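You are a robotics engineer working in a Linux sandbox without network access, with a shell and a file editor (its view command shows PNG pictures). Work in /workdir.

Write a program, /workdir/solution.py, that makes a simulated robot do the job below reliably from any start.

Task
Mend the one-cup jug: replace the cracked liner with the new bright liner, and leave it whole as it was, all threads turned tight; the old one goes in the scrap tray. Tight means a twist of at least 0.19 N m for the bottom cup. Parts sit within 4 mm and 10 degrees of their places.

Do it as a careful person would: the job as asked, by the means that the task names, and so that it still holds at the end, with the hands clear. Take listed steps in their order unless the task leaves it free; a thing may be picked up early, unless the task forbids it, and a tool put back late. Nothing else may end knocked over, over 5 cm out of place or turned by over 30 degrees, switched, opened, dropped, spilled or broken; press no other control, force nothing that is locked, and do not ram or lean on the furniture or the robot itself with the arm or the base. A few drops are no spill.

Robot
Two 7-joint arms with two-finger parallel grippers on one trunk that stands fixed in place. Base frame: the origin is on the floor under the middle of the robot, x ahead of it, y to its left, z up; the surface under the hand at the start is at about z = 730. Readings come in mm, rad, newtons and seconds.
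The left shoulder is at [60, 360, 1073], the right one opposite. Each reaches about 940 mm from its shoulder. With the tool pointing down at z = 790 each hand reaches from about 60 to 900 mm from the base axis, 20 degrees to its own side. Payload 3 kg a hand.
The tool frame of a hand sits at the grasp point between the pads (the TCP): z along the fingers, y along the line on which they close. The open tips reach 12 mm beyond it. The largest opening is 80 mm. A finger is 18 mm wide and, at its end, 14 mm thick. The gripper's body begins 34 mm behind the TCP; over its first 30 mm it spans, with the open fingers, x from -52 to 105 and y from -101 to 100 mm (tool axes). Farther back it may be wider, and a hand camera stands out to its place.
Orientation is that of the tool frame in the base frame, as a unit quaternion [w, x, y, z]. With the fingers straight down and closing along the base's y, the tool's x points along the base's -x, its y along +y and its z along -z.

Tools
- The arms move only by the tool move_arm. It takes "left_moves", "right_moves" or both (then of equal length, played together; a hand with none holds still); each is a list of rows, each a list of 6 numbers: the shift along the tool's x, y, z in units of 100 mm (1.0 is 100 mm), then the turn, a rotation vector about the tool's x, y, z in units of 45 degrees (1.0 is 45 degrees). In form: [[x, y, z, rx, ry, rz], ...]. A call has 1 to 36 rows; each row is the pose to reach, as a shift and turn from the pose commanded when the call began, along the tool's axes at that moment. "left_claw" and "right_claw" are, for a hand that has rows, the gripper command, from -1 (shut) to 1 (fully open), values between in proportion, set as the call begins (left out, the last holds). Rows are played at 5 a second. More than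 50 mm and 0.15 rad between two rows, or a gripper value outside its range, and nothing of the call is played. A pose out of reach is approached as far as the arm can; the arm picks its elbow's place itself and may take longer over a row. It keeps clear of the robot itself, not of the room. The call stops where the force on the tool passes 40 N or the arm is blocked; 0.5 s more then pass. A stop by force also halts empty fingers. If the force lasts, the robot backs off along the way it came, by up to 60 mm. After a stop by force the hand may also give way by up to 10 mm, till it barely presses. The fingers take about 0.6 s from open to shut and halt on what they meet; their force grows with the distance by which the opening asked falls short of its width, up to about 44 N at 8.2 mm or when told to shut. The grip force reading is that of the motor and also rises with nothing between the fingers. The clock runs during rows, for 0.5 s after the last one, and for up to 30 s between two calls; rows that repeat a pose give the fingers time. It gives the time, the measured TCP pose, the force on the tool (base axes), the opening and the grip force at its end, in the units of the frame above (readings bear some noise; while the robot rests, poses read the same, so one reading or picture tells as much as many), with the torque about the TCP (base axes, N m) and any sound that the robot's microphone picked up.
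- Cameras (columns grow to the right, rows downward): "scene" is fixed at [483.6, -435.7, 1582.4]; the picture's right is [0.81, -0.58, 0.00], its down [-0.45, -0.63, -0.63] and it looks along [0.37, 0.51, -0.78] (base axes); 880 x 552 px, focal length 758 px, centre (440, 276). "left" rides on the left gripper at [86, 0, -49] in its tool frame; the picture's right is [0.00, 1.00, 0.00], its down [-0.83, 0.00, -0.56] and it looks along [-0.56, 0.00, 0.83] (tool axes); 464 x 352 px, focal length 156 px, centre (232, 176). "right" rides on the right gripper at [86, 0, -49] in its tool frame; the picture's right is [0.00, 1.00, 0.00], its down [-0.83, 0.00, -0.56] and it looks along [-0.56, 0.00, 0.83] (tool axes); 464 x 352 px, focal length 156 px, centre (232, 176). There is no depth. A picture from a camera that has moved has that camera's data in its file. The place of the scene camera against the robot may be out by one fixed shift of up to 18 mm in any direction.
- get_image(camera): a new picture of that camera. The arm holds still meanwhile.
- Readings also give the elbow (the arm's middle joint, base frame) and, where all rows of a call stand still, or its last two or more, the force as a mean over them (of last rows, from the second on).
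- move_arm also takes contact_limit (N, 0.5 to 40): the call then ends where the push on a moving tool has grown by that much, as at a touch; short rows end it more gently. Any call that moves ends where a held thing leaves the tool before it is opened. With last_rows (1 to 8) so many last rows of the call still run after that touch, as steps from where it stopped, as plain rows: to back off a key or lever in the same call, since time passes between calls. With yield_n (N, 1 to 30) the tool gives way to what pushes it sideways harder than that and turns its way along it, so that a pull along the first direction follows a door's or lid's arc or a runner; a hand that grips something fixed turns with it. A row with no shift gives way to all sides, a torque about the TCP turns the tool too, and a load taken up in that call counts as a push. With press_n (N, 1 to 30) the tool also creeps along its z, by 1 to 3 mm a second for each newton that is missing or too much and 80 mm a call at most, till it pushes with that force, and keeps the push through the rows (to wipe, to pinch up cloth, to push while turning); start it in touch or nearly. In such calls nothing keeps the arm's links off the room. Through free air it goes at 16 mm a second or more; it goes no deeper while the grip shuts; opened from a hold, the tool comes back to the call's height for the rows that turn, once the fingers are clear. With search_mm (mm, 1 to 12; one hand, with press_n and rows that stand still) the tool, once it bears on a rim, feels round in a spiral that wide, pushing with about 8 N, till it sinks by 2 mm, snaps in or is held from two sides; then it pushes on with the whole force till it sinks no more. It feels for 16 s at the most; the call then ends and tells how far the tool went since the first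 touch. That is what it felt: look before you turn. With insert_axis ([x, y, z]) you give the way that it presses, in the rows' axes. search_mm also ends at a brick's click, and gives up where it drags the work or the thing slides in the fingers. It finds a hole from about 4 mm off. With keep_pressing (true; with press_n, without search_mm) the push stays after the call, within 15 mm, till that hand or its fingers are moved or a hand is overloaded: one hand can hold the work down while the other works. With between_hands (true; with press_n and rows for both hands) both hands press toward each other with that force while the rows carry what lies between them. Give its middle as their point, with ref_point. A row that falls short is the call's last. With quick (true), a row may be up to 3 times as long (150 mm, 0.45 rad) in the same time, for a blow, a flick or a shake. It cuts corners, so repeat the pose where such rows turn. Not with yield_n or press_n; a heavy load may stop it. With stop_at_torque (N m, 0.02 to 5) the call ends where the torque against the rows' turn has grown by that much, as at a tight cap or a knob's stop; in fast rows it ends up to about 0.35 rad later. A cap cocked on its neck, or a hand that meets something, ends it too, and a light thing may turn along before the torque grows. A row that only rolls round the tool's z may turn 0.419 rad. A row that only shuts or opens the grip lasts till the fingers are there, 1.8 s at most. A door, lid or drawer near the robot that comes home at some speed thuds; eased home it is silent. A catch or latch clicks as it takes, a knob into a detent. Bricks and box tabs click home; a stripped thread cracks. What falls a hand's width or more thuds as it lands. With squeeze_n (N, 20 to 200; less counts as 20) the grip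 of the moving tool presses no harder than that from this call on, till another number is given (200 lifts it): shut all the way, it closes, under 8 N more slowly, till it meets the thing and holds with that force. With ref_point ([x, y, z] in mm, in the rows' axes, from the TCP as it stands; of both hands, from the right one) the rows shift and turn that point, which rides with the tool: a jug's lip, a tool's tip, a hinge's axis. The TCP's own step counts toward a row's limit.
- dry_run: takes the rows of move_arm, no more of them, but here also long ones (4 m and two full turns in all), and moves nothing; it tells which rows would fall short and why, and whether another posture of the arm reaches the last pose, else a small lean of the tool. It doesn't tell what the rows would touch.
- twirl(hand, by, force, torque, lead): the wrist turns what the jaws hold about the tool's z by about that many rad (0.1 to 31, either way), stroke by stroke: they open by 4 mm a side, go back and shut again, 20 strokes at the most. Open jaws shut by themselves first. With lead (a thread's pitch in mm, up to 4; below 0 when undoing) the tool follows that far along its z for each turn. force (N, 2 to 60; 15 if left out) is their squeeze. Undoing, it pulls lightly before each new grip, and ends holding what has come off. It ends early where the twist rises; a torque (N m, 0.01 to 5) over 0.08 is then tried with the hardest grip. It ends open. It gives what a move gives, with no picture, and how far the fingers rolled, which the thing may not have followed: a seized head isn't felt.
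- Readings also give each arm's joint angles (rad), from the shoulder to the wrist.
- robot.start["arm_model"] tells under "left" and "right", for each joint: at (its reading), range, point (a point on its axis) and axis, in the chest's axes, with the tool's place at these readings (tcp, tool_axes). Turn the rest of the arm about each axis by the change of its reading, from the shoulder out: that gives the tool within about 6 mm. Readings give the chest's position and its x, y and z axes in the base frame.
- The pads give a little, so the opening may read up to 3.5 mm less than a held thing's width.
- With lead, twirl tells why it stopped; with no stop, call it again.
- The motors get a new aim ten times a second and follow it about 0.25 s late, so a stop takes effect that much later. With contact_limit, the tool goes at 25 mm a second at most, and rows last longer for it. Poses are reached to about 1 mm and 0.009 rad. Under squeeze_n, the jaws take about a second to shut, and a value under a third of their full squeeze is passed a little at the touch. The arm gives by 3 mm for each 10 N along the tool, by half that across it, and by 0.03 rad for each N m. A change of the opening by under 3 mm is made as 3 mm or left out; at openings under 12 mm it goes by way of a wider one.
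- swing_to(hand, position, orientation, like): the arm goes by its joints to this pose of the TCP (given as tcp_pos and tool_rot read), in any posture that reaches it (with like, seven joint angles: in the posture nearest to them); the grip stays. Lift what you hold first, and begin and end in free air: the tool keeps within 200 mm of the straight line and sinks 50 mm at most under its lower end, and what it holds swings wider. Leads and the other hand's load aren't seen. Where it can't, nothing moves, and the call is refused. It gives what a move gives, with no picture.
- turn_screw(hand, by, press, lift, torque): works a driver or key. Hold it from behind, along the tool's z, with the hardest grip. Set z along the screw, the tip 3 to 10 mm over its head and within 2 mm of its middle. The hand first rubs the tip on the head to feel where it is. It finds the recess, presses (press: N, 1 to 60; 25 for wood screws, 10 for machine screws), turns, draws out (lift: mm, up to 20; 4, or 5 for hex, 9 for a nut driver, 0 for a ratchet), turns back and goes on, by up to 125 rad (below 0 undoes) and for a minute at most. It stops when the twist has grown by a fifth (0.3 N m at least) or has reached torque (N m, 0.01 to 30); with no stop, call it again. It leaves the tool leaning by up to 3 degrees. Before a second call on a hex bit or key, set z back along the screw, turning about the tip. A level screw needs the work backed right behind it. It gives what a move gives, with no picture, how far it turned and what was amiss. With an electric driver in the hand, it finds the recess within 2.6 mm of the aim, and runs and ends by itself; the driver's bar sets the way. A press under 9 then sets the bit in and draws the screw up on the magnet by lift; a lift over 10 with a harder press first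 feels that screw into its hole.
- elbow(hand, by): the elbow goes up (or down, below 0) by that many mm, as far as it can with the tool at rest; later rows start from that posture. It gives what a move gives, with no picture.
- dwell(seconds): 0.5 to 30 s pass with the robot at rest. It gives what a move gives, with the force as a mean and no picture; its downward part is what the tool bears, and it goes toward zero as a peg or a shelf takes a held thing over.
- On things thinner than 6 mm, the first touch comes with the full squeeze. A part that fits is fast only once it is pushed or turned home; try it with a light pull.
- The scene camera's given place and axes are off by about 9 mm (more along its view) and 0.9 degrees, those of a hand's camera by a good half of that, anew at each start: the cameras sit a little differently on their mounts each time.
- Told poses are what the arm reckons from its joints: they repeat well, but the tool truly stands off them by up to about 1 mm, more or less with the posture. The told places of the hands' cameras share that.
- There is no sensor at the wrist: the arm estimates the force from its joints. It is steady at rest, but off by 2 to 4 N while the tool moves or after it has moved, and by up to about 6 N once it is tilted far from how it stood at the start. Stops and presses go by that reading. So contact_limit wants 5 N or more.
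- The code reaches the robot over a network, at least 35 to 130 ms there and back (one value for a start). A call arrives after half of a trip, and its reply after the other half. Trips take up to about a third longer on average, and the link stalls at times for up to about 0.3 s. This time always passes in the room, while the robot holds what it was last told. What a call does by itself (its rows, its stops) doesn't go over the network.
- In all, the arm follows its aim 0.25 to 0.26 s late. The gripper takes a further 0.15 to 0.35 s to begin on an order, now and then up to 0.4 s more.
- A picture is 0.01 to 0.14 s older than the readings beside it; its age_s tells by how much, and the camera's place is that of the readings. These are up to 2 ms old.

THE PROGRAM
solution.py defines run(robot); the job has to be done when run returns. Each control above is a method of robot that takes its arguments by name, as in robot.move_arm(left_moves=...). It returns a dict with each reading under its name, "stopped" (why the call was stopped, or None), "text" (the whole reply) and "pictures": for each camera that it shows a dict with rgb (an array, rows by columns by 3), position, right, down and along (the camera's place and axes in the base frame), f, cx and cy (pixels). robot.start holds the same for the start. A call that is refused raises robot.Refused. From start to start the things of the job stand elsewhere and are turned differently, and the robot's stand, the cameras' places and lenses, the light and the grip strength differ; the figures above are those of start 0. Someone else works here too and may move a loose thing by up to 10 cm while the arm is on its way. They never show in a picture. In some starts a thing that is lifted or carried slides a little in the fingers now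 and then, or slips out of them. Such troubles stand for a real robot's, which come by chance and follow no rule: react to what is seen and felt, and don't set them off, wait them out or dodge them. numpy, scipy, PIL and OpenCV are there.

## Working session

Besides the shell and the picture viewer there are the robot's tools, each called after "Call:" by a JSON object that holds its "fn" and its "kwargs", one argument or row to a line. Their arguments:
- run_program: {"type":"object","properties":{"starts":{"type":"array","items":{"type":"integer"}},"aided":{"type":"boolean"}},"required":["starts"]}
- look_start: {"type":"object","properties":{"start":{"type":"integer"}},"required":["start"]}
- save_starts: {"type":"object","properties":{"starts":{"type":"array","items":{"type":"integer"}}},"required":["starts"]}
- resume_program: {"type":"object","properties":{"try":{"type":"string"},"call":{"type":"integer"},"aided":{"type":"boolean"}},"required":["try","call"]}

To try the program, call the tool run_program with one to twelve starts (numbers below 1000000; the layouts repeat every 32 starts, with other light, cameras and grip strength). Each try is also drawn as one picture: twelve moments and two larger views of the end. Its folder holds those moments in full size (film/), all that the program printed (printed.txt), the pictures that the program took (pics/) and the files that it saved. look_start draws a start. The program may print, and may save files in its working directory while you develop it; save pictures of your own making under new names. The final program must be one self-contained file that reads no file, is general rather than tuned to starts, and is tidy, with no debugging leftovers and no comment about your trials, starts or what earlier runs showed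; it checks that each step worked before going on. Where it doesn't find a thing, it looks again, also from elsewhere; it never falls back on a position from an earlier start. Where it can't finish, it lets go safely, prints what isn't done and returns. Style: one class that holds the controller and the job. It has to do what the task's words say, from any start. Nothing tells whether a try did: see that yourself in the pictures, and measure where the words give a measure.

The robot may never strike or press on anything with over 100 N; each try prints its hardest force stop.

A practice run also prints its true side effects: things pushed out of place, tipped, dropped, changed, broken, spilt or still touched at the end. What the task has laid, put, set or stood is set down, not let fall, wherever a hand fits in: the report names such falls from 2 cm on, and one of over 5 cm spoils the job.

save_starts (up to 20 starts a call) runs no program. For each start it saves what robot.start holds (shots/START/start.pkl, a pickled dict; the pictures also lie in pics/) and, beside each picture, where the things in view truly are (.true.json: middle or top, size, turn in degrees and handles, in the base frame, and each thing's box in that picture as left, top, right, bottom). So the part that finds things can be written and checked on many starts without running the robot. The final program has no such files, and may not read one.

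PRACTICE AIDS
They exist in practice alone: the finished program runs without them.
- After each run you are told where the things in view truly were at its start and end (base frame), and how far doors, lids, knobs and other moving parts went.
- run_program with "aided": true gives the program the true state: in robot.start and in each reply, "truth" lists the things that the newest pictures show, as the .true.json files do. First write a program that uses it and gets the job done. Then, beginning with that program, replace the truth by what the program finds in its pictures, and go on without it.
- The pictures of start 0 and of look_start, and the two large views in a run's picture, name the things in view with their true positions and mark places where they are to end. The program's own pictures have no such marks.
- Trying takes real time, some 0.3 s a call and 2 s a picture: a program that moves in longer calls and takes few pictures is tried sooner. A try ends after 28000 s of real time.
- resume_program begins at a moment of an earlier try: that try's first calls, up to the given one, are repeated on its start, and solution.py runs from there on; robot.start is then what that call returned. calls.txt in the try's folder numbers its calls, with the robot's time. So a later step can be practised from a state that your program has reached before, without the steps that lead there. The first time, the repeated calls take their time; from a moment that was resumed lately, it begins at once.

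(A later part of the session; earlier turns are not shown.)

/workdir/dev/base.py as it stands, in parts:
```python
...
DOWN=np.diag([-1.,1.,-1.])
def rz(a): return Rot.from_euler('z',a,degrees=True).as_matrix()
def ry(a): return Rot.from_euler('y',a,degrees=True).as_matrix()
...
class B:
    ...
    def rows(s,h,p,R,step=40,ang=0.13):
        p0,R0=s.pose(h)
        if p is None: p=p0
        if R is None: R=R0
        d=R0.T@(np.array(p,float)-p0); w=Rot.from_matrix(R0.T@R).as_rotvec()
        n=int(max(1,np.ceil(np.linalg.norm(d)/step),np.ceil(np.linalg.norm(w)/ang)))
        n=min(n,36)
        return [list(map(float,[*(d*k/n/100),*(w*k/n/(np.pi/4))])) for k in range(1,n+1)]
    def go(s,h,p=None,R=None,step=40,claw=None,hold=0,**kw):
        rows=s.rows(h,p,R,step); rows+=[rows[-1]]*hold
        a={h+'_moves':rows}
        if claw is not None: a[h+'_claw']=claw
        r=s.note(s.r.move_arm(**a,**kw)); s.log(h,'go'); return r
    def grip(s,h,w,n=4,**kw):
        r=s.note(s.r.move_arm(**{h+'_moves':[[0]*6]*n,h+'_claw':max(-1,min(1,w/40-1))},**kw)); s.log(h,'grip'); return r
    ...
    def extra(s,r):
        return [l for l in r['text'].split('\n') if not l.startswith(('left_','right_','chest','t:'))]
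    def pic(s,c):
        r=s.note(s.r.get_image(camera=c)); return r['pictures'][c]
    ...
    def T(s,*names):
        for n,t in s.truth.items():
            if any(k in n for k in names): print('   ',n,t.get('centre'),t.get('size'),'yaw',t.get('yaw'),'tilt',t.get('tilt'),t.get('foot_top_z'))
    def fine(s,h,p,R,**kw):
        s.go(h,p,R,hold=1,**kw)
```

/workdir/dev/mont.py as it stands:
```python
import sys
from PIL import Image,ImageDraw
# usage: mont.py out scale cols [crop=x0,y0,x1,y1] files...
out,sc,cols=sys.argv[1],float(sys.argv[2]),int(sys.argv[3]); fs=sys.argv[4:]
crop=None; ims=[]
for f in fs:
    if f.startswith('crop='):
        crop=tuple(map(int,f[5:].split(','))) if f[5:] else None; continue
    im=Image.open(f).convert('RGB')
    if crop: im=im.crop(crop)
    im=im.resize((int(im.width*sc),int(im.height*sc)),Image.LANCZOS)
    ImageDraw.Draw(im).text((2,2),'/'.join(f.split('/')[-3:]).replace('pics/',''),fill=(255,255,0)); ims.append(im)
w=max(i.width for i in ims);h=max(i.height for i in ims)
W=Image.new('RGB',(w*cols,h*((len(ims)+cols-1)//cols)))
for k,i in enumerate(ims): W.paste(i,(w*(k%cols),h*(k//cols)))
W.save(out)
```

```bash
cd /workdir; sed -i "s/('left_','right_','chest','t:')/('left','right','chest','t:')/" dev/base.py; grep -v "^    {" runs/005_start0/printed.txt | sed 's/\["left joints.*//'; ls runs/005_start0/pics/*.png; tail -3 runs/005_start0/calls.txt; python3 dev/mont.py /tmp/b.png 2.5 4 crop=140,90,330,300 $(ls runs/005_start0/pics/*_left.png | tail -10)
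```

```text
go left t 105.4 [561.2, 329.4, 811.9] [0.003, 0.001, 1.0, -0.003] F [-0.4, 1.3, 0.5] T [-0.17, -0.05, 0.06] w 50.4 g 25.8 stop None 
go left t 108.0 [561.1, 330.0, 798.4] [-0.002, 0.002, 1.0, -0.001] F [-0.6, 0.2, -0.7] T [-0.15, -0.21, 0.08] w 50.4 g 25.9 stop stopped in row 10 (left hand): the force on the tool changed by as much as was asked; the commanded pose now lies on the row's line, as far along as the tool got 
grip left t 109.8 [560.5, 328.9, 798.4] [-0.002, 0.002, 1.0, -0.001] F [-1.2, 0.8, -1.2] T [-0.25, -0.23, 0.07] w 70.5 g 0.0 stop None 
    one-cup jug [767.0, 62.0, 802.0] [107.0, 66.0, 120.0] yaw -62.0 tilt 0 [742.0, 862.0]
    bottom cup [560.0, 329.0, 764.0] [66.0, 66.0, 68.0] yaw 95.0 tilt 0 [730.0, 798.0]
go left t 111.7 [558.9, 330.2, 980.6] [0.002, 0.0, 1.0, 0.002] F [-0.7, -0.2, -0.3] T [-0.02, -0.16, 0.01] w 80.1 g 0.0 stop None 
go left t 114.1 [757.4, 79.4, 978.0] [-0.003, 0.001, 1.0, -0.002] F [-0.9, -0.2, -0.4] T [-0.01, -0.14, 0.01] w 80.1 g 0.0 stop None 
go left t 115.4 [757.7, 79.0, 931.3] [0.001, -0.003, 1.0, 0.0] F [0.2, 1.0, 1.4] T [-0.16, -0.01, 0.18] w 56.1 g 0.0 stop None 
    pump spring [783.0, 520.0, 743.0] [22.0, 22.0, 27.0] yaw -90.0 tilt 0 [730.0, 757.0]
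    centring ring [757.0, 79.0, 868.0] [58.0, 58.0, 11.0] yaw -62.0 tilt 0 [862.0, 873.0]
    pressure pad [757.0, 79.0, 892.0] [38.0, 38.0, 16.0] yaw -62.0 tilt 0 [884.0, 900.0]
    cracked liner [756.0, 80.0, 823.0] [47.0, 47.0, 138.0] yaw -62.0 tilt 0 [754.0, 892.0]
go left t 117.7 [757.7, 79.4, 899.2] [0.001, 0.002, 1.0, 0.0] F [-0.7, -0.2, 0.6] T [-0.2, -0.15, 0.19] w 56.1 g 0.1 stop None 
grip left t 119.8 [757.7, 79.4, 899.1] [0.0, 0.002, 1.0, 0.0] F [-0.8, 0.1, 0.5] T [-0.23, -0.17, 0.19] w 36.0 g 19.9 stop None 
go left t 122.0 [756.9, 78.8, 904.6] [0.001, 0.002, 1.0, 0.0] F [-1.4, 0.6, -0.1] T [-0.09, -0.23, -0.08] w 36.0 g 19.9 stop None 
    pump spring [783.0, 520.0, 743.0] [22.0, 22.0, 27.0] yaw -90.0 tilt 0 [730.0, 757.0]
    centring ring [757.0, 79.0, 868.0] [58.0, 58.0, 11.0] yaw -62.0 tilt 0 [862.0, 873.0]
    pressure pad [756.0, 78.0, 898.0] [38.0, 38.0, 16.0] yaw -62.0 tilt 0 [890.0, 906.0]
    cracked liner [756.0, 80.0, 823.0] [47.0, 47.0, 138.0] yaw -62.0 tilt 0 [754.0, 892.0]
go left t 124.7 [756.7, 78.5, 940.6] [0.0, -0.003, 1.0, 0.0] F [1.7, -1.2, -1.0] T [0.0, 0.05, -0.14] w 36.0 g 19.6 stop None 
    pump spring [783.0, 520.0, 743.0] [22.0, 22.0, 27.0] yaw -90.0 tilt 0 [730.0, 757.0]
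    centring ring [757.0, 79.0, 868.0] [58.0, 58.0, 11.0] yaw -62.0 tilt 0 [862.0, 873.0]
    pressure pad [756.0, 78.0, 934.0] [38.0, 38.0, 16.0] yaw -61.0 tilt 0 [926.0, 942.0]
    cracked liner [756.0, 80.0, 823.0] [47.0, 47.0, 138.0] yaw -62.0 tilt 0 [754.0, 892.0]
    tip cap [757.0, 79.0, 890.0] [14.0, 14.0, 12.0] yaw -54.0 tilt 0 [884.0, 896.0]
go left t 126.6 [559.4, 59.9, 939.7] [0.0, 0.001, 1.0, 0.002] F [0.0, 0.6, 0.6] T [-0.27, -0.03, -0.11] w 35.7 g 19.4 stop None 
go left t 128.3 [560.5, 60.3, 760.4] [0.001, 0.001, 1.0, 0.002] F [0.4, 0.5, 1.2] T [-0.1, -0.04, 0.13] w 35.7 g 19.7 stop None 
go left t 130.9 [560.1, 60.3, 745.4] [-0.002, 0.001, 1.0, -0.002] F [0.3, 0.1, 2.2] T [-0.07, -0.06, 0.18] w 35.7 g 18.7 stop stopped in row 10 (left hand): the force on the tool changed by as much as was asked; the commanded pose now lies on the row's line, as far along as the tool got 
grip left t 132.7 [560.2, 60.2, 745.4] [-0.002, -0.004, 1.0, -0.002] F [0.5, 1.5, 4.3] T [-0.19, -0.03, 0.17] w 55.8 g 0.1 stop None 
    pressure pad [560.0, 60.0, 738.0] [38.0, 38.0, 16.0] yaw -56.0 tilt 0 [730.0, 746.0]
go left t 134.4 [559.3, 59.9, 940.5] [-0.001, 0.001, 1.0, -0.002] F [0.2, -0.1, -1.0] T [0.02, -0.09, -0.13] w 55.8 g 0.1 stop None 
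go left t 136.2 [757.1, 78.1, 929.9] [0.001, 0.001, 1.0, 0.002] F [-1.0, 0.3, -1.6] T [-0.14, -0.13, 0.02] w 55.8 g 0.0 stop None 
runs/005_start0/pics/032_left.png
runs/005_start0/pics/036_left.png
runs/005_start0/pics/038_left.png
runs/005_start0/pics/041_left.png
runs/005_start0/pics/043_left.png
runs/005_start0/pics/045_left.png
runs/005_start0/pics/048_left.png
runs/005_start0/pics/049_scene.png
runs/005_start0/pics/051_scene.png
runs/005_start0/pics/054_left.png
runs/005_start0/pics/056_left.png
runs/005_start0/pics/060_left.png
runs/005_start0/pics/061_scene.png
47 136.2 s move_arm
48 136.3 s get_image
49 136.4 s get_image
```

View /tmp/b.png

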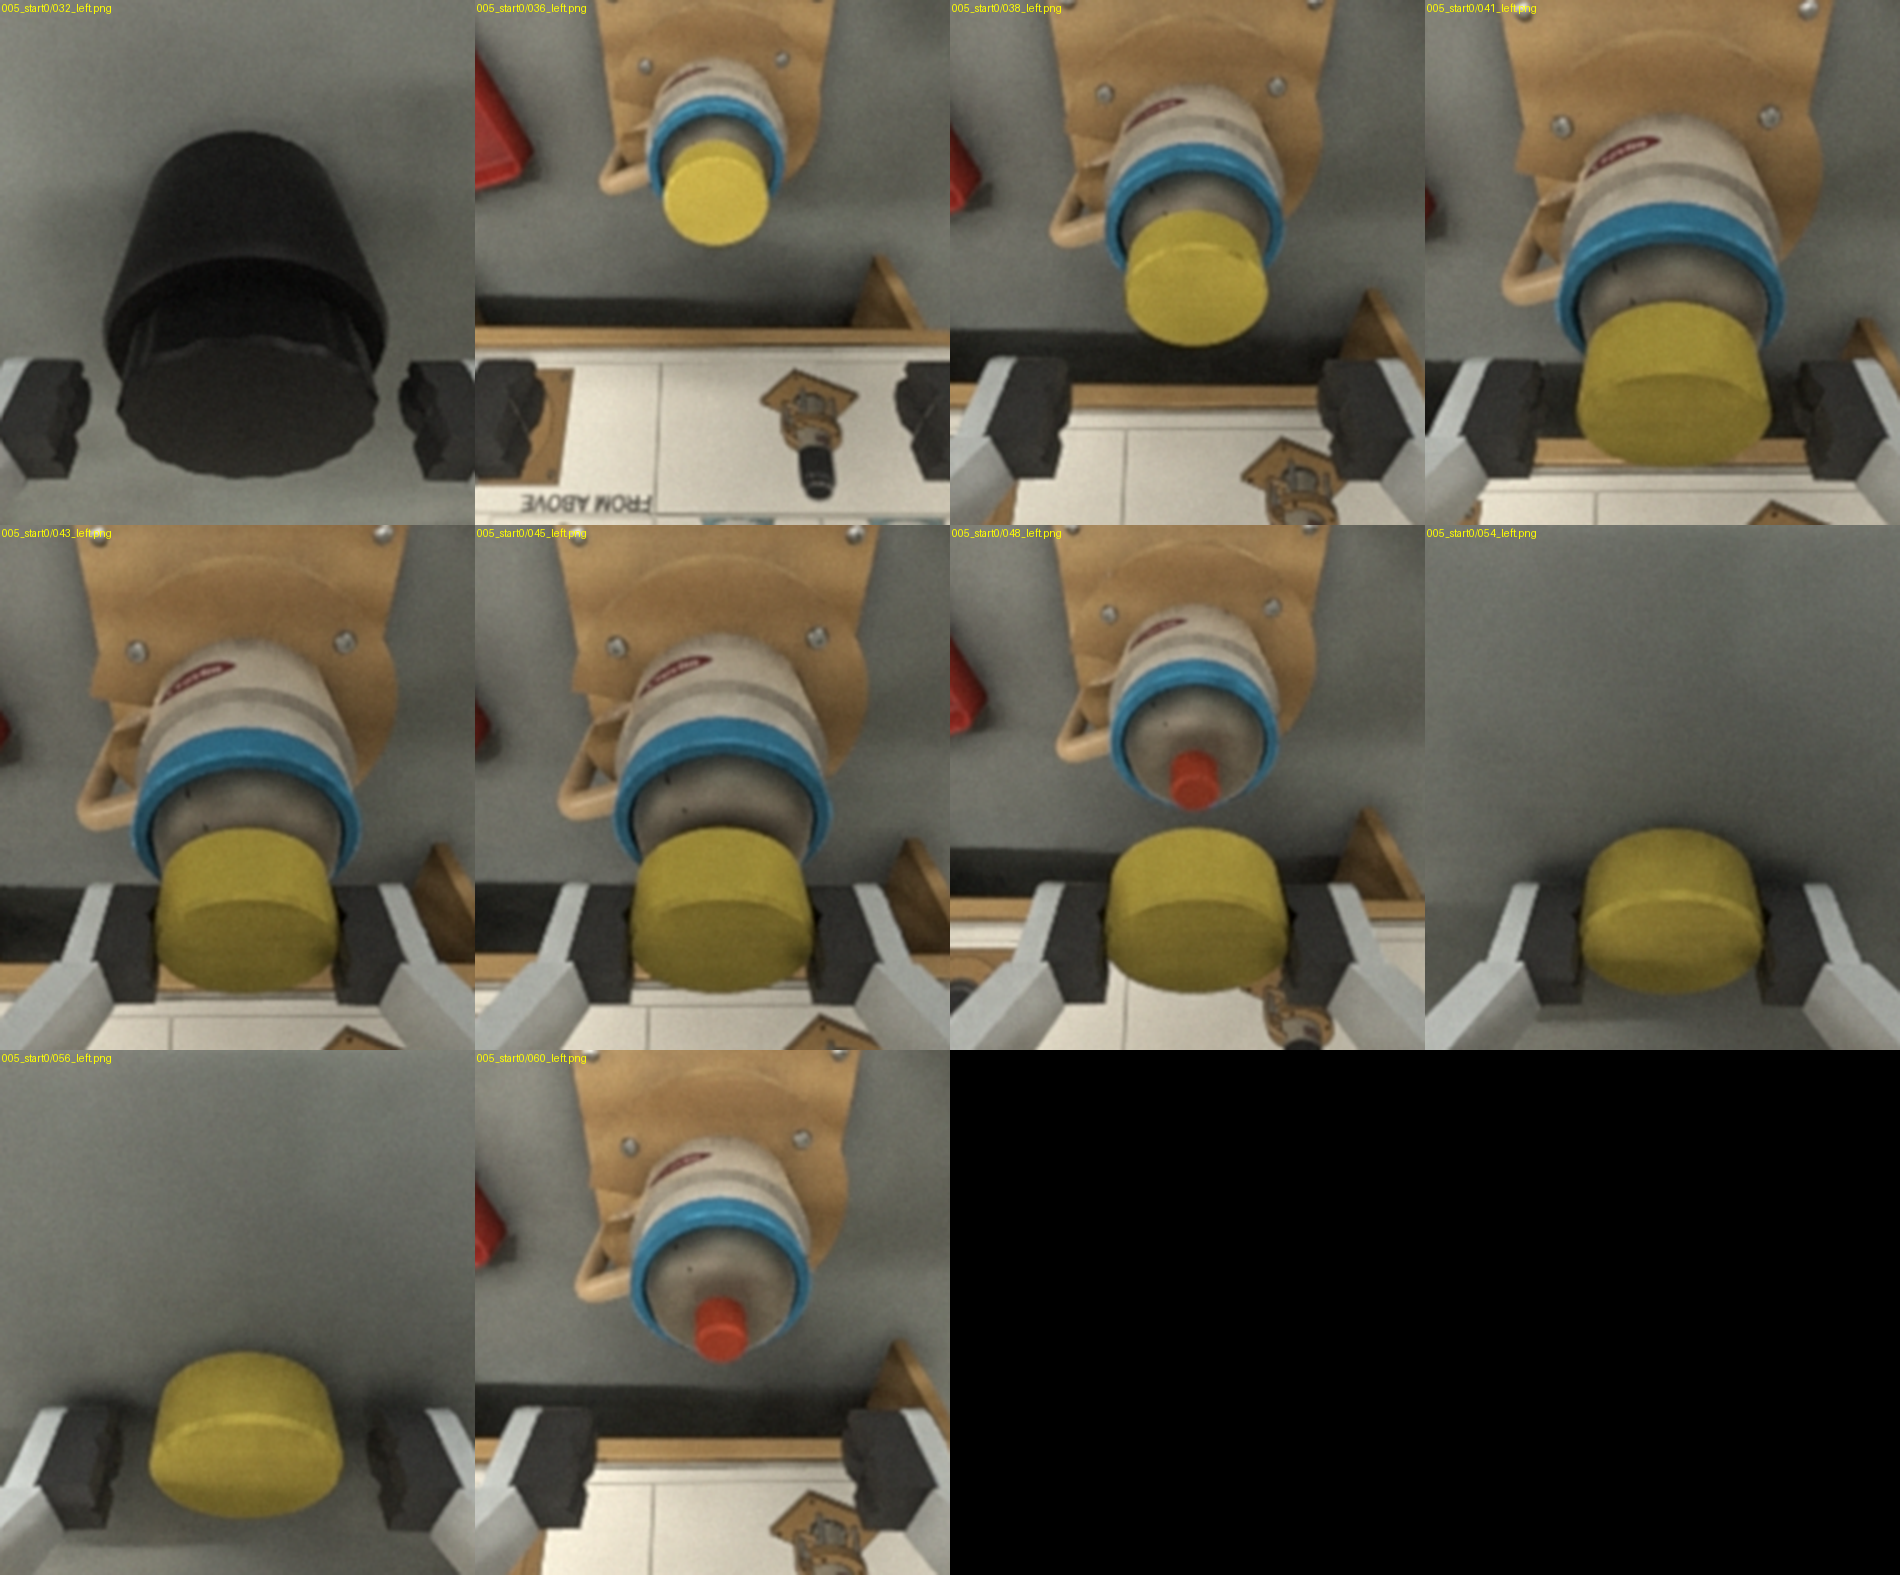

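```bash
cd /workdir; cat > dev/e4.py <<'E'
def under(b):
    # right camera looks up at the left TCP
    b.pic('right')
def run(robot):
    b=B(robot); h='left'
    # right hand: camera looking towards +y and upward
    Rr=rz(90)@ry(-75)@DOWN
    print(robot.dry_run(right_moves=b.rows('right',[560,-150,900],Rr,step=100,ang=0.3))['text'])
    b.go('right',[560,-150,900],Rr)
    show=[560,-110,990]
    b.fine(h,[757,79,898],DOWN,step=5,contact_limit=6,claw=-0.25); b.pic(h)
    b.grip(h,0,n=1,squeeze_n=20); b.pic(h)
    b.go(h,[757,79,904],DOWN,step=1,hold=2); b.T('ring','cracked','tip')
    b.go(h,[757,79,940],DOWN,step=5,hold=2); b.pic(h); b.T('ring','cracked','tip')
    b.go(h,[560,130,940],DOWN); b.pic('scene');b.pic('right')
    b.go(h,[560,130,760],DOWN)
    b.go(h,[560,130,738],DOWN,step=2,contact_limit=6); b.pic(h)
    b.grip(h,30); b.pic(h); b.T('tip')
    b.go(h,[560,130,940],DOWN)
    b.fine(h,[757,79,930],DOWN,claw=1); b.pic(h)
    b.fine(h,[757,79,876],DOWN,step=5,contact_limit=6); b.pic(h)
    b.grip(h,0,n=1,squeeze_n=20); b.pic(h)
    b.go(h,[757,79,884],DOWN,step=1,hold=2); b.pic(h);b.T('ring','cracked','tip')
    b.go(h,[757,79,940],DOWN,step=5,hold=2); b.pic(h); b.pic('scene'); b.T('ring','cracked','tip')
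    b.go(h,[560,220,940],DOWN); b.pic('scene');b.pic('right')
    b.go(h,[560,220,760],DOWN)
    b.go(h,[560,220,738],DOWN,step=2,contact_limit=6); b.pic(h)
    b.grip(h,78); b.pic(h); b.T('ring')
    b.go(h,[560,220,940],DOWN)
    b.fine(h,[757,79,930],DOWN,claw=0.7); b.pic(h)
    b.fine(h,[757,79,876],DOWN,step=5,contact_limit=6); b.pic(h)
    b.grip(h,0,n=1,squeeze_n=20); b.pic(h)
    b.go(h,[757,79,890],DOWN,step=1,hold=2); b.pic(h);b.T('cracked','jug')
    b.go(h,[757,79,1010],DOWN,step=8,hold=2); b.pic(h); b.pic('scene'); b.T('cracked','jug')
    b.go(h,[560,0,1010],DOWN); b.pic('scene');b.pic('right'); b.pic(h); b.T('cracked','jug')
E
cat dev/base.py dev/e4.py > solution.py
```

```text
(no output)
```

Call:
{"fn": "resume_program", "kwargs": {
  "try": "runs/005_start0",
  "call": 47,
  "aided": true
}}

```text
start 0: the program ran to its end; ended at 198 s after 53 calls; force stops 1, the hardest at 40 N; side effects: none; picture: runs/006_start0/film.png
truly, at the start (base frame, mm): one-cup jug middle [758.0, 59.0, 802.0], turned -90.0 degrees; bright liner middle [651.0, 187.0, 799.0], turned -21.0 degrees; bottom cup middle [758.0, 80.0, 885.0], turned -90.0 degrees; scrap top [793.0, -166.0, 734.0], turned -73.0 degrees
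truly, at the end (base frame, mm): one-cup jug middle [767.0, 62.0, 802.0], turned -62.0 degrees; bright liner middle [651.0, 187.0, 799.0], turned -21.0 degrees; centring ring middle [756.0, 80.0, 868.0], turned -58.0 degrees; tip cap middle [560.0, 130.0, 736.0], turned -53.0 degrees; pressure pad middle [559.0, 59.0, 738.0], turned -62.0 degrees; bottom cup middle [560.0, 330.0, 764.0], turned 94.0 degrees; cracked liner middle [756.0, 80.0, 823.0], turned -62.0 degrees; scrap top [793.0, -166.0, 734.0], turned -73.0 degrees; scrap tray middle [793.0, -166.0, 747.0], turned -73.0 degrees
'stops so far: 1, the hardest at 40 N', "stopped in row 4 (left hand): the force on the tool changed by as much as was asked; the commanded pose now lies on the row's line, as far along as the tool got"]
grip left t 182.0 [559.2, 220.5, 763.0] [-0.006, -0.002, 1.0, 0.004] F [-0.8, -0.9, 2.7] T [0.3, -0.22, 0.08] w 77.7 g 0.1 stop None ['stops so far: 1, the hardest at 40 N']
    centring ring [756.0, 80.0, 868.0] [58.0, 58.0, 11.0] yaw -60.0 tilt 0 [862.0, 873.0]
    pump spring [783.0, 520.0, 743.0] [22.0, 22.0, 27.0] yaw -90.0 tilt 0 [730.0, 757.0]
go left t 183.7 [558.9, 220.7, 938.7] [-0.001, -0.001, 1.0, -0.003] F [0.4, 0.2, -0.4] T [-0.05, 0.05, 0.06] w 77.7 g 0.0 stop None ['stops so far: 1, the hardest at 40 N']
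go left t 185.9 [757.2, 78.0, 930.5] [0.001, 0.001, 1.0, 0.0] F [0.5, 1.5, -1.5] T [-0.32, -0.01, 0.01] w 66.9 g 0.1 stop None ['stops so far: 1, the hardest at 40 N']
go left t 189.0 [757.1, 79.7, 876.4] [0.001, 0.001, 1.0, -0.001] F [-0.2, 0.5, 1.0] T [-0.22, -0.16, 0.16] w 66.9 g 0.2 stop None ['stops so far: 1, the hardest at 40 N']
grip left t 190.4 [757.1, 79.7, 876.6] [0.002, 0.001, 1.0, -0.001] F [-0.3, 0.6, 1.1] T [-0.24, -0.15, 0.17] w 57.0 g 16.7 stop None ['stops so far: 1, the hardest at 40 N']
go left t 194.3 [756.5, 78.6, 889.3] [-0.002, 0.001, 1.0, 0.002] F [1.0, 0.6, -2.7] T [-0.21, 0.04, 0.02] w 57.0 g 17.2 stop None ['stops so far: 1, the hardest at 40 N']
    one-cup jug [767.0, 62.0, 802.0] [107.0, 66.0, 120.0] yaw -62.0 tilt 0 [742.0, 862.0]
    cracked liner [756.0, 80.0, 823.0] [47.0, 47.0, 138.0] yaw -62.0 tilt 0 [754.0, 892.0]
go left t 195.9 [756.7, 78.8, 929.8] [0.0, 0.001, 1.0, 0.001] F [1.8, -1.1, -0.8] T [0.01, 0.01, -0.11] w 41.4 g 0.0 stop stopped in row 6 (left hand): the held thing left the tool; the commanded pose is now the measured one ['stops so far: 1, the hardest at 40 N', 'stopped in row 6 (left hand): the held thing left the tool; the commanded pose is now the measured one']
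    one-cup jug [767.0, 62.0, 802.0] [107.0, 66.0, 120.0] yaw -62.0 tilt 0 [742.0, 862.0]
    cracked liner [756.0, 80.0, 823.0] [47.0, 47.0, 138.0] yaw -62.0 tilt 0 [754.0, 892.0]
go left t 198.0 [559.9, -0.3, 1009.8] [0.001, 0.001, 1.0, 0.003] F [-0.3, -0.6, 1.4] T [-0.02, 0.03, 0.02] w 0.0 g 34.5 stop None ['stops so far: 1, the hardest at 40 N']
    one-cup jug [767.0, 62.0, 802.0] [107.0, 66.0, 120.0] yaw -62.0 tilt 0 [742.0, 862.0]
    cracked liner [756.0, 80.0, 823.0] [47.0, 47.0, 138.0] yaw -62.0 tilt 0 [754.0, 892.0]
```

```bash
cd /workdir; grep -v "^    {\|pump\|one-cup" runs/006_start0/printed.txt | cut -c1-230 | head -42; ls runs/006_start0/pics/*.png | tr '\n' ' '; python3 dev/mont.py /tmp/b.png 2 5 crop=140,90,330,300 $(ls runs/006_start0/pics/*_left.png | head -15)
```

```text
every row is in reach
go right t 141.7 [560.0, -150.0, 899.8] [0.431, -0.561, 0.561, 0.43] F [-1.4, 0.7, 1.3] T [-0.61, -0.46, -0.32] w 80.1 g 0.0 stop None []
go left t 144.4 [757.3, 79.4, 898.7] [-0.001, -0.001, 1.0, 0.003] F [-0.4, 0.6, 1.2] T [-0.11, -0.08, 0.22] w 28.8 g 0.0 stop None []
grip left t 146.7 [757.2, 79.4, 898.7] [-0.001, -0.001, 1.0, 0.003] F [-0.4, 0.7, 1.2] T [-0.1, -0.07, 0.21] w 12.9 g 18.5 stop None []
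go left t 148.9 [756.9, 78.9, 903.7] [-0.001, -0.001, 1.0, -0.001] F [0.3, 0.4, -1.5] T [-0.12, -0.04, -0.06] w 12.9 g 18.4 stop None []
    centring ring [757.0, 79.0, 868.0] [58.0, 58.0, 11.0] yaw -62.0 tilt 0 [862.0, 873.0]
    cracked liner [756.0, 80.0, 823.0] [47.0, 47.0, 138.0] yaw -62.0 tilt 0 [754.0, 892.0]
    tip cap [756.0, 78.0, 895.0] [14.0, 14.0, 12.0] yaw -52.0 tilt 0 [889.0, 901.0]
go left t 151.5 [757.3, 78.6, 939.6] [-0.001, -0.001, 1.0, -0.002] F [0.3, 1.3, 1.5] T [-0.3, -0.08, -0.04] w 12.9 g 18.3 stop None []
    centring ring [757.0, 79.0, 868.0] [58.0, 58.0, 11.0] yaw -62.0 tilt 0 [862.0, 873.0]
    cracked liner [756.0, 80.0, 823.0] [47.0, 47.0, 138.0] yaw -62.0 tilt 0 [754.0, 892.0]
    tip cap [757.0, 78.0, 931.0] [14.0, 14.0, 12.0] yaw -52.0 tilt 0 [925.0, 937.0]
go left t 153.6 [559.9, 130.5, 939.4] [0.001, -0.001, 1.0, 0.0] F [1.3, 0.6, -0.7] T [-0.12, 0.1, 0.04] w 12.9 g 18.4 stop None []
go left t 155.5 [560.0, 131.0, 760.2] [0.001, -0.001, 1.0, 0.0] F [-0.9, 0.6, -0.2] T [-0.08, -0.2, 0.16] w 12.9 g 18.8 stop None []
go left t 158.4 [559.9, 130.1, 744.9] [0.001, 0.004, 1.0, 0.0] F [-0.1, 0.6, -2.1] T [-0.09, -0.11, 0.23] w 12.9 g 18.1 stop stopped in row 12 (left hand): the force on the tool changed by as much as was asked; the commanded pose 
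grip left t 160.3 [559.9, 130.0, 744.9] [0.001, 0.004, 1.0, 0.0] F [-0.1, 0.6, -2.1] T [-0.09, -0.1, 0.21] w 30.0 g 0.1 stop None []
    tip cap [560.0, 130.0, 736.0] [14.0, 14.0, 12.0] yaw -53.0 tilt 0 [730.0, 742.0]
go left t 161.9 [560.9, 129.5, 939.2] [0.0, 0.0, 1.0, 0.002] F [2.5, -0.6, -0.6] T [-0.06, 0.22, 0.05] w 30.0 g 0.0 stop None []
go left t 163.9 [757.0, 79.5, 929.8] [0.0, 0.0, 1.0, 0.0] F [-0.2, -1.1, 0.2] T [0.02, 0.05, 0.16] w 80.1 g 0.0 stop None []
go left t 167.0 [756.7, 79.3, 876.7] [0.001, 0.0, 1.0, -0.001] F [-1.0, -1.0, 1.0] T [0.12, -0.09, 0.16] w 80.1 g 0.0 stop None []
grip left t 169.5 [756.7, 79.4, 876.6] [0.001, 0.0, 1.0, -0.001] F [-1.0, -1.2, 1.2] T [0.15, -0.09, 0.16] w 57.0 g 17.1 stop None []
go left t 172.2 [756.8, 78.2, 883.2] [0.001, 0.0, 1.0, 0.0] F [1.1, -0.6, -1.5] T [0.0, 0.04, -0.05] w 57.0 g 17.0 stop None []
    centring ring [757.0, 78.0, 874.0] [58.0, 58.0, 11.0] yaw -62.0 tilt 0 [868.0, 880.0]
    cracked liner [756.0, 79.0, 823.0] [47.0, 47.0, 138.0] yaw -62.0 tilt 1 [754.0, 893.0]
    tip cap [560.0, 130.0, 736.0] [14.0, 14.0, 12.0] yaw -53.0 tilt 0 [730.0, 742.0]
go left t 174.2 [757.4, 78.6, 920.3] [-0.001, 0.0, 1.0, 0.002] F [-0.8, -0.1, -1.4] T [-0.15, -0.22, -0.07] w 41.4 g 0.1 stop stopped in row 8 (left hand): the held thing left the tool; the commanded pose is now the measured one [
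    centring ring [757.0, 79.0, 874.0] [58.0, 58.0, 11.0] yaw -61.0 tilt 13 [861.0, 886.0]
    cracked liner [756.0, 80.0, 823.0] [47.0, 47.0, 138.0] yaw -62.0 tilt 0 [754.0, 892.0]
    tip cap [560.0, 130.0, 736.0] [14.0, 14.0, 12.0] yaw -53.0 tilt 0 [730.0, 742.0]
go left t 176.4 [559.6, 220.7, 938.9] [0.004, 0.001, 1.0, -0.002] F [1.2, 1.7, 0.0] T [-0.29, 0.07, -0.11] w 0.0 g 34.3 stop None []
go left t 178.4 [558.8, 220.0, 763.1] [-0.007, -0.004, 1.0, 0.005] F [-1.2, -0.2, 3.5] T [0.12, -0.21, 0.11] w 0.0 g 34.3 stop stopped in row 5 (left hand): the force on the tool passed its limit at 40 N (the readings are from aft
go left t 179.7 [559.7, 220.2, 762.4] [-0.006, -0.006, 1.0, 0.009] F [0.9, -1.2, 3.0] T [0.09, -0.02, 0.07] w 0.0 g 34.3 stop stopped in row 4 (left hand): the force on the tool changed by as much as was asked; the commanded pose 
grip left t 182.0 [559.2, 220.5, 763.0] [-0.006, -0.002, 1.0, 0.004] F [-0.8, -0.9, 2.7] T [0.3, -0.22, 0.08] w 77.7 g 0.1 stop None ['stops so far: 1, the hardest at 40 N']
    centring ring [756.0, 80.0, 868.0] [58.0, 58.0, 11.0] yaw -60.0 tilt 0 [862.0, 873.0]
go left t 183.7 [558.9, 220.7, 938.7] [-0.001, -0.001, 1.0, -0.003] F [0.4, 0.2, -0.4] T [-0.05, 0.05, 0.06] w 77.7 g 0.0 stop None ['stops so far: 1, the hardest at 40 N']
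go left t 185.9 [757.2, 78.0, 930.5] [0.001, 0.001, 1.0, 0.0] F [0.5, 1.5, -1.5] T [-0.32, -0.01, 0.01] w 66.9 g 0.1 stop None ['stops so far: 1, the hardest at 40 N']
go left t 189.0 [757.1, 79.7, 876.4] [0.001, 0.001, 1.0, -0.001] F [-0.2, 0.5, 1.0] T [-0.22, -0.16, 0.16] w 66.9 g 0.2 stop None ['stops so far: 1, the hardest at 40 N']
grip left t 190.4 [757.1, 79.7, 876.6] [0.002, 0.001, 1.0, -0.001] F [-0.3, 0.6, 1.1] T [-0.24, -0.15, 0.17] w 57.0 g 16.7 stop None ['stops so far: 1, the hardest at 40 N']
go left t 194.3 [756.5, 78.6, 889.3] [-0.002, 0.001, 1.0, 0.002] F [1.0, 0.6, -2.7] T [-0.21, 0.04, 0.02] w 57.0 g 17.2 stop None ['stops so far: 1, the hardest at 40 N']
    cracked liner [756.0, 80.0, 823.0] [47.0, 47.0, 138.0] yaw -62.0 tilt 0 [754.0, 892.0]
go left t 195.9 [756.7, 78.8, 929.8] [0.0, 0.001, 1.0, 0.001] F [1.8, -1.1, -0.8] T [0.01, 0.01, -0.11] w 41.4 g 0.0 stop stopped in row 6 (left hand): the held thing left the tool; the commanded pose is now the measured one ['sto
    cracked liner [756.0, 80.0, 823.0] [47.0, 47.0, 138.0] yaw -62.0 tilt 0 [754.0, 892.0]
runs/006_start0/pics/066_left.png runs/006_start0/pics/068_left.png runs/006_start0/pics/072_left.png runs/006_start0/pics/074_scene.png runs/006_start0/pics/075_right.png runs/006_start0/pics/078_left.png runs/006_start0/pics/080_left.png runs/006_start0/pics/084_left.png runs/006_start0/pics/086_left.png runs/006_start0/pics/088_left.png runs/006_start0/pics/091_left.png runs/006_start0/pics/093_left.png runs/006_start0/pics/094_scene.png runs/006_start0/pics/096_scene.png runs/006_start0/pics/097_right.png runs/006_start0/pics/100_left.png runs/006_start0/pics/102_left.png runs/006_start0/pics/106_left.png runs/006_start0/pics/108_left.png runs/006_start0/pics/110_left.png runs/006_start0/pics/112_left.png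 runs/006_start0/pics/115_left.png runs/006_start0/pics/116_scene.png runs/006_start0/pics/118_scene.png runs/006_start0/pics/119_right.png runs/006_start0/pics/120_left.png 
```

View /tmp/b.png

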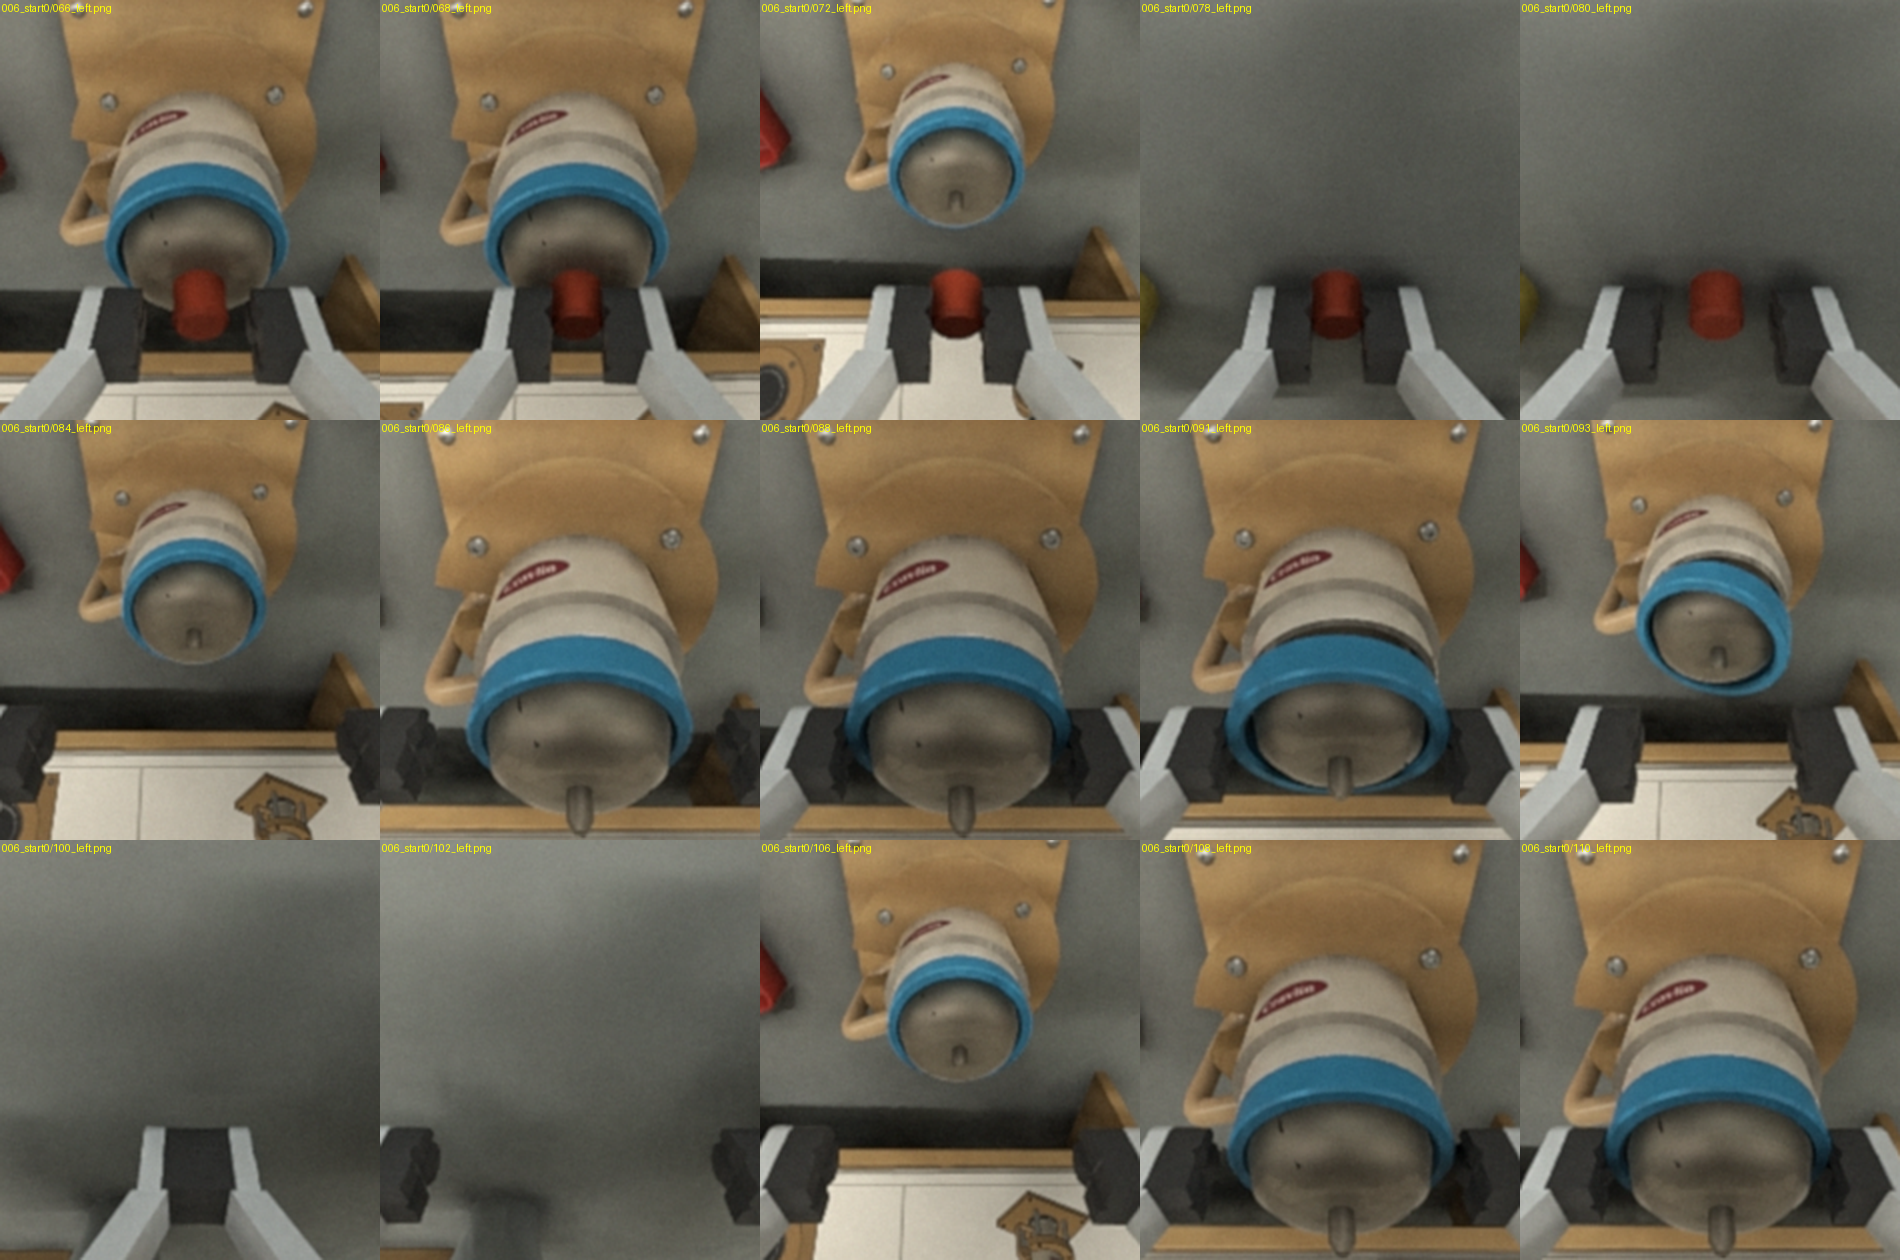

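```bash
cd /workdir; sed -n 60,72p runs/006_start0/calls.txt; cat > dev/e5.py <<'E'
def run(robot):
    b=B(robot); h='left'
    b.fine(h,[757,79,875],DOWN,step=5,contact_limit=6)
    b.grip(h,0,n=3,squeeze_n=20)
    for z in range(880,945,6):
        b.go(h,[757,79,z],DOWN,step=2,hold=1); b.pic(h); b.T('centring')
        if b.s['left_width']<50: break
E
cat dev/base.py dev/e5.py > solution.py
```

```text
60 155.5 s move_arm
61 158.4 s move_arm
62 158.5 s get_image
63 160.3 s move_arm
64 160.3 s get_image
65 161.9 s move_arm
66 163.9 s move_arm
67 164.0 s get_image
68 167.0 s move_arm
69 167.1 s get_image
70 169.5 s move_arm
71 169.6 s get_image
72 172.2 s move_arm
```

Call:
{"fn": "resume_program", "kwargs": {
  "try": "runs/006_start0",
  "call": 66,
  "aided": true
}}

```text
start 0: the program ran to its end; ended at 180 s after 14 calls; force stops 0; side effects: none; picture: runs/007_start0/film.png
truly, at the start (base frame, mm): one-cup jug middle [758.0, 59.0, 802.0], turned -90.0 degrees; bright liner middle [651.0, 187.0, 799.0], turned -21.0 degrees; bottom cup middle [758.0, 80.0, 885.0], turned -90.0 degrees; scrap top [793.0, -166.0, 734.0], turned -73.0 degrees
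truly, at the end (base frame, mm): one-cup jug middle [767.0, 62.0, 802.0], turned -62.0 degrees; bright liner middle [651.0, 187.0, 799.0], turned -21.0 degrees; centring ring middle [753.0, 78.0, 877.0], turned -70.0 degrees; tip cap middle [560.0, 130.0, 736.0], turned -53.0 degrees; pressure pad middle [559.0, 59.0, 738.0], turned -62.0 degrees; bottom cup middle [560.0, 330.0, 764.0], turned 94.0 degrees; cracked liner middle [756.0, 80.0, 823.0], turned -62.0 degrees; scrap top [793.0, -166.0, 734.0], turned -73.0 degrees; leaflet middle [1013.0, 44.0, 973.0], turned -89.0 degrees; scrap tray middle [793.0, -166.0, 747.0], turned -73.0 degrees
go left t 166.9 [757.1, 79.2, 875.6] [0.001, 0.0, 1.0, -0.001] F [-1.3, -1.7, 0.9] T [0.15, -0.13, 0.16] w 80.1 g 0.0 stop None []
grip left t 169.7 [757.2, 79.3, 875.6] [0.001, 0.0, 1.0, 0.0] F [-1.6, -1.6, 0.9] T [0.16, -0.18, 0.16] w 57.0 g 17.2 stop None []
go left t 171.1 [756.4, 78.4, 879.7] [0.001, 0.0, 1.0, 0.0] F [-0.8, -0.3, -2.3] T [0.09, -0.21, -0.07] w 57.0 g 16.9 stop None []
    centring ring [756.0, 78.0, 872.0] [58.0, 58.0, 11.0] yaw -62.0 tilt 0 [867.0, 878.0]
go left t 172.8 [757.6, 79.7, 886.1] [-0.005, 0.0, 1.0, -0.002] F [1.9, -0.5, -1.3] T [0.02, 0.05, -0.08] w 57.0 g 16.8 stop None []
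    centring ring [757.0, 79.0, 878.0] [58.0, 58.0, 11.0] yaw -62.0 tilt 1 [872.0, 884.0]
go left t 174.3 [756.8, 78.5, 892.0] [0.001, 0.0, 1.0, 0.0] F [-1.2, 0.8, -3.1] T [-0.19, -0.28, -0.01] w 57.0 g 17.6 stop None []
    centring ring [756.0, 78.0, 884.0] [58.0, 58.0, 11.0] yaw -62.0 tilt 0 [879.0, 890.0]
go left t 175.9 [757.2, 79.0, 898.4] [0.001, 0.0, 1.0, 0.0] F [-1.2, 0.3, -0.1] T [-0.06, -0.33, -0.01] w 57.0 g 17.0 stop None []
    centring ring [757.0, 79.0, 891.0] [58.0, 58.0, 11.0] yaw -62.0 tilt 0 [885.0, 896.0]
go left t 178.1 [757.3, 79.5, 904.0] [0.001, 0.0, 1.0, 0.0] F [-0.1, -0.9, -0.3] T [-0.01, -0.06, 0.03] w 56.4 g 22.8 stop None []
    centring ring [757.0, 79.0, 892.0] [58.0, 58.0, 11.0] yaw -62.0 tilt 0 [886.0, 897.0]
go left t 179.4 [756.6, 78.7, 909.7] [-0.003, 0.0, 1.0, 0.003] F [1.2, -0.9, -0.1] T [0.06, 0.05, -0.04] w 43.5 g 0.0 stop stopped in row 5 (left hand): the held thing left the tool; the commanded pose is now the measured one ['stopped in row 5 (left hand): the held thing left the tool; the commanded pose is now the measured one']
    centring ring [753.0, 78.0, 877.0] [58.0, 58.0, 11.0] yaw -70.0 tilt 20 [859.0, 895.0]
```

```bash
cd /workdir; python3 dev/mont.py /tmp/b.png 3 3 crop=150,130,320,290 $(ls runs/007_start0/pics/*_left.png | tail -6)
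```

```text
(no output)
```

View /tmp/b.png

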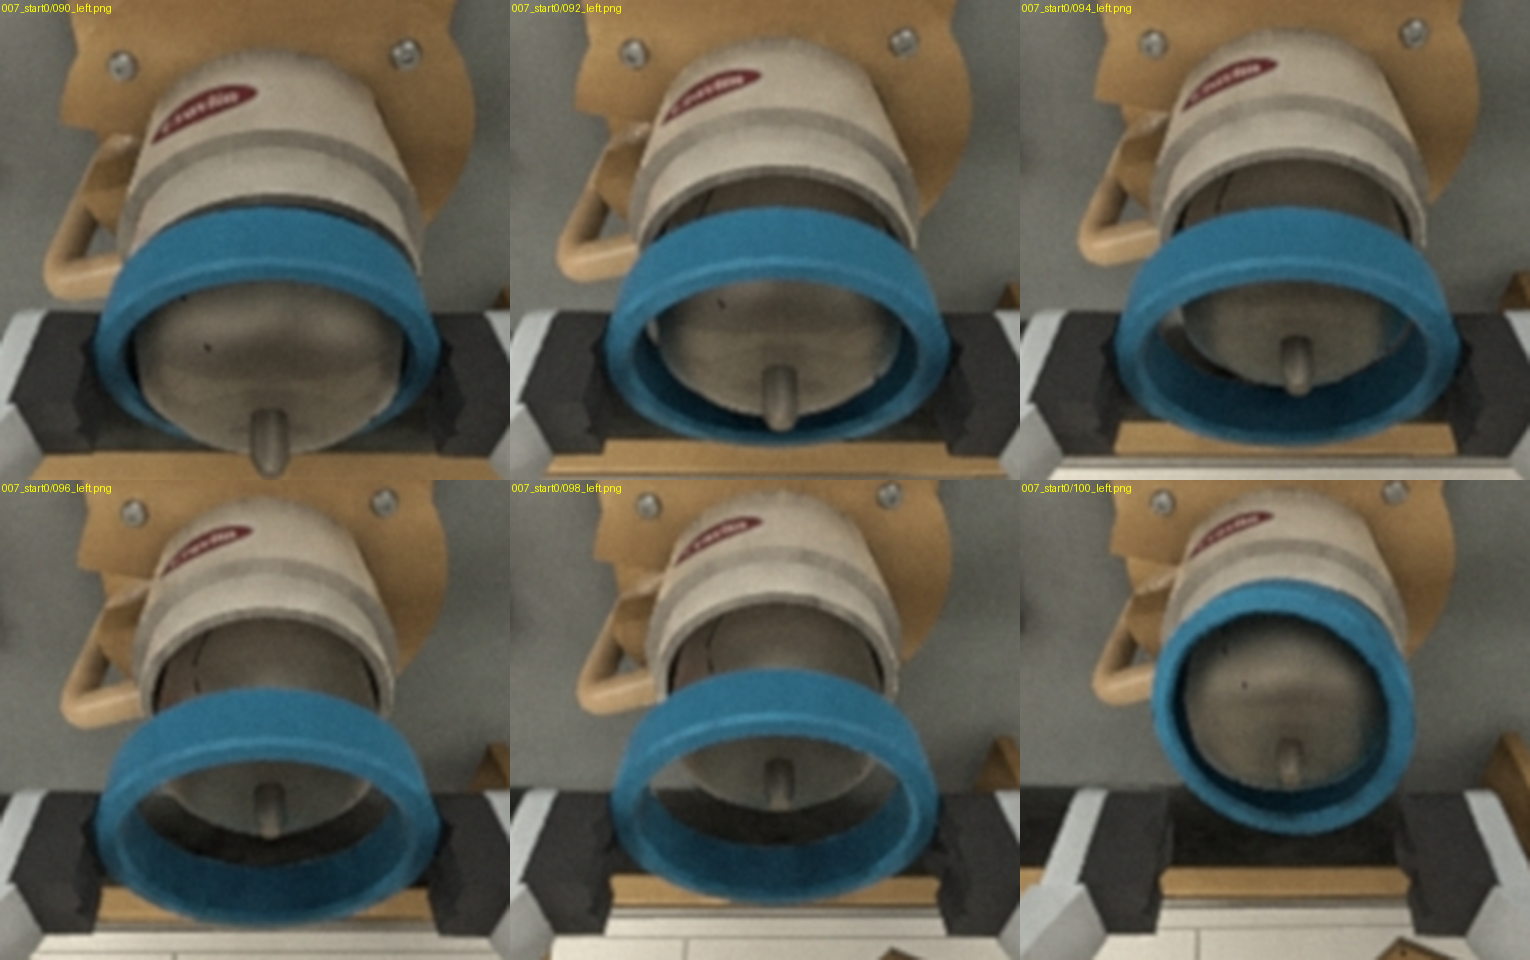

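```bash
cd /workdir; cat > dev/e5.py <<'E'
def run(robot):
    b=B(robot); h='left'
    for k in range(4):
        b.fine(h,[757,79,874.5],DOWN,step=5,contact_limit=6,claw=1)
        b.grip(h,0,n=3,squeeze_n=200)
        b.T('centring')
        for z in (885,900,915,940):
            b.go(h,[757,79,z],DOWN,step=4,hold=1);  b.pic(h); b.T('centring')
            if b.s['left_width']<50: break
        else: break
        b.go(h,[757,79,920],DOWN,claw=1,hold=5);b.pic(h); b.T('centring')
    b.go(h,[560,-10,940],DOWN); b.pic('scene');b.pic('right');b.T('centring')
    b.go(h,[480,200,940],DOWN)
    b.go(h,[480,200,760],DOWN)
    b.go(h,[480,200,738],DOWN,step=2,contact_limit=6); b.pic(h)
    b.grip(h,78); b.pic(h); b.T('centring')
    b.go(h,[480,200,940],DOWN)
    b.fine(h,[757,79,930],DOWN,claw=0.7); b.pic(h)
    b.fine(h,[757,79,875],DOWN,step=5,contact_limit=6); b.pic(h)
    b.grip(h,0,n=1,squeeze_n=30); b.pic(h)
    b.go(h,[757,79,890],DOWN,step=1,hold=2); b.pic(h);b.T('cracked','jug')
    b.go(h,[757,79,1010],DOWN,step=8,hold=2); b.pic(h); b.pic('scene'); b.T('cracked','jug')
    b.go(h,[560,0,1010],DOWN); b.pic('scene');b.pic('right'); b.pic(h); b.T('cracked','jug')
E
cat dev/base.py dev/e5.py > solution.py
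```

```text
(no output)
```

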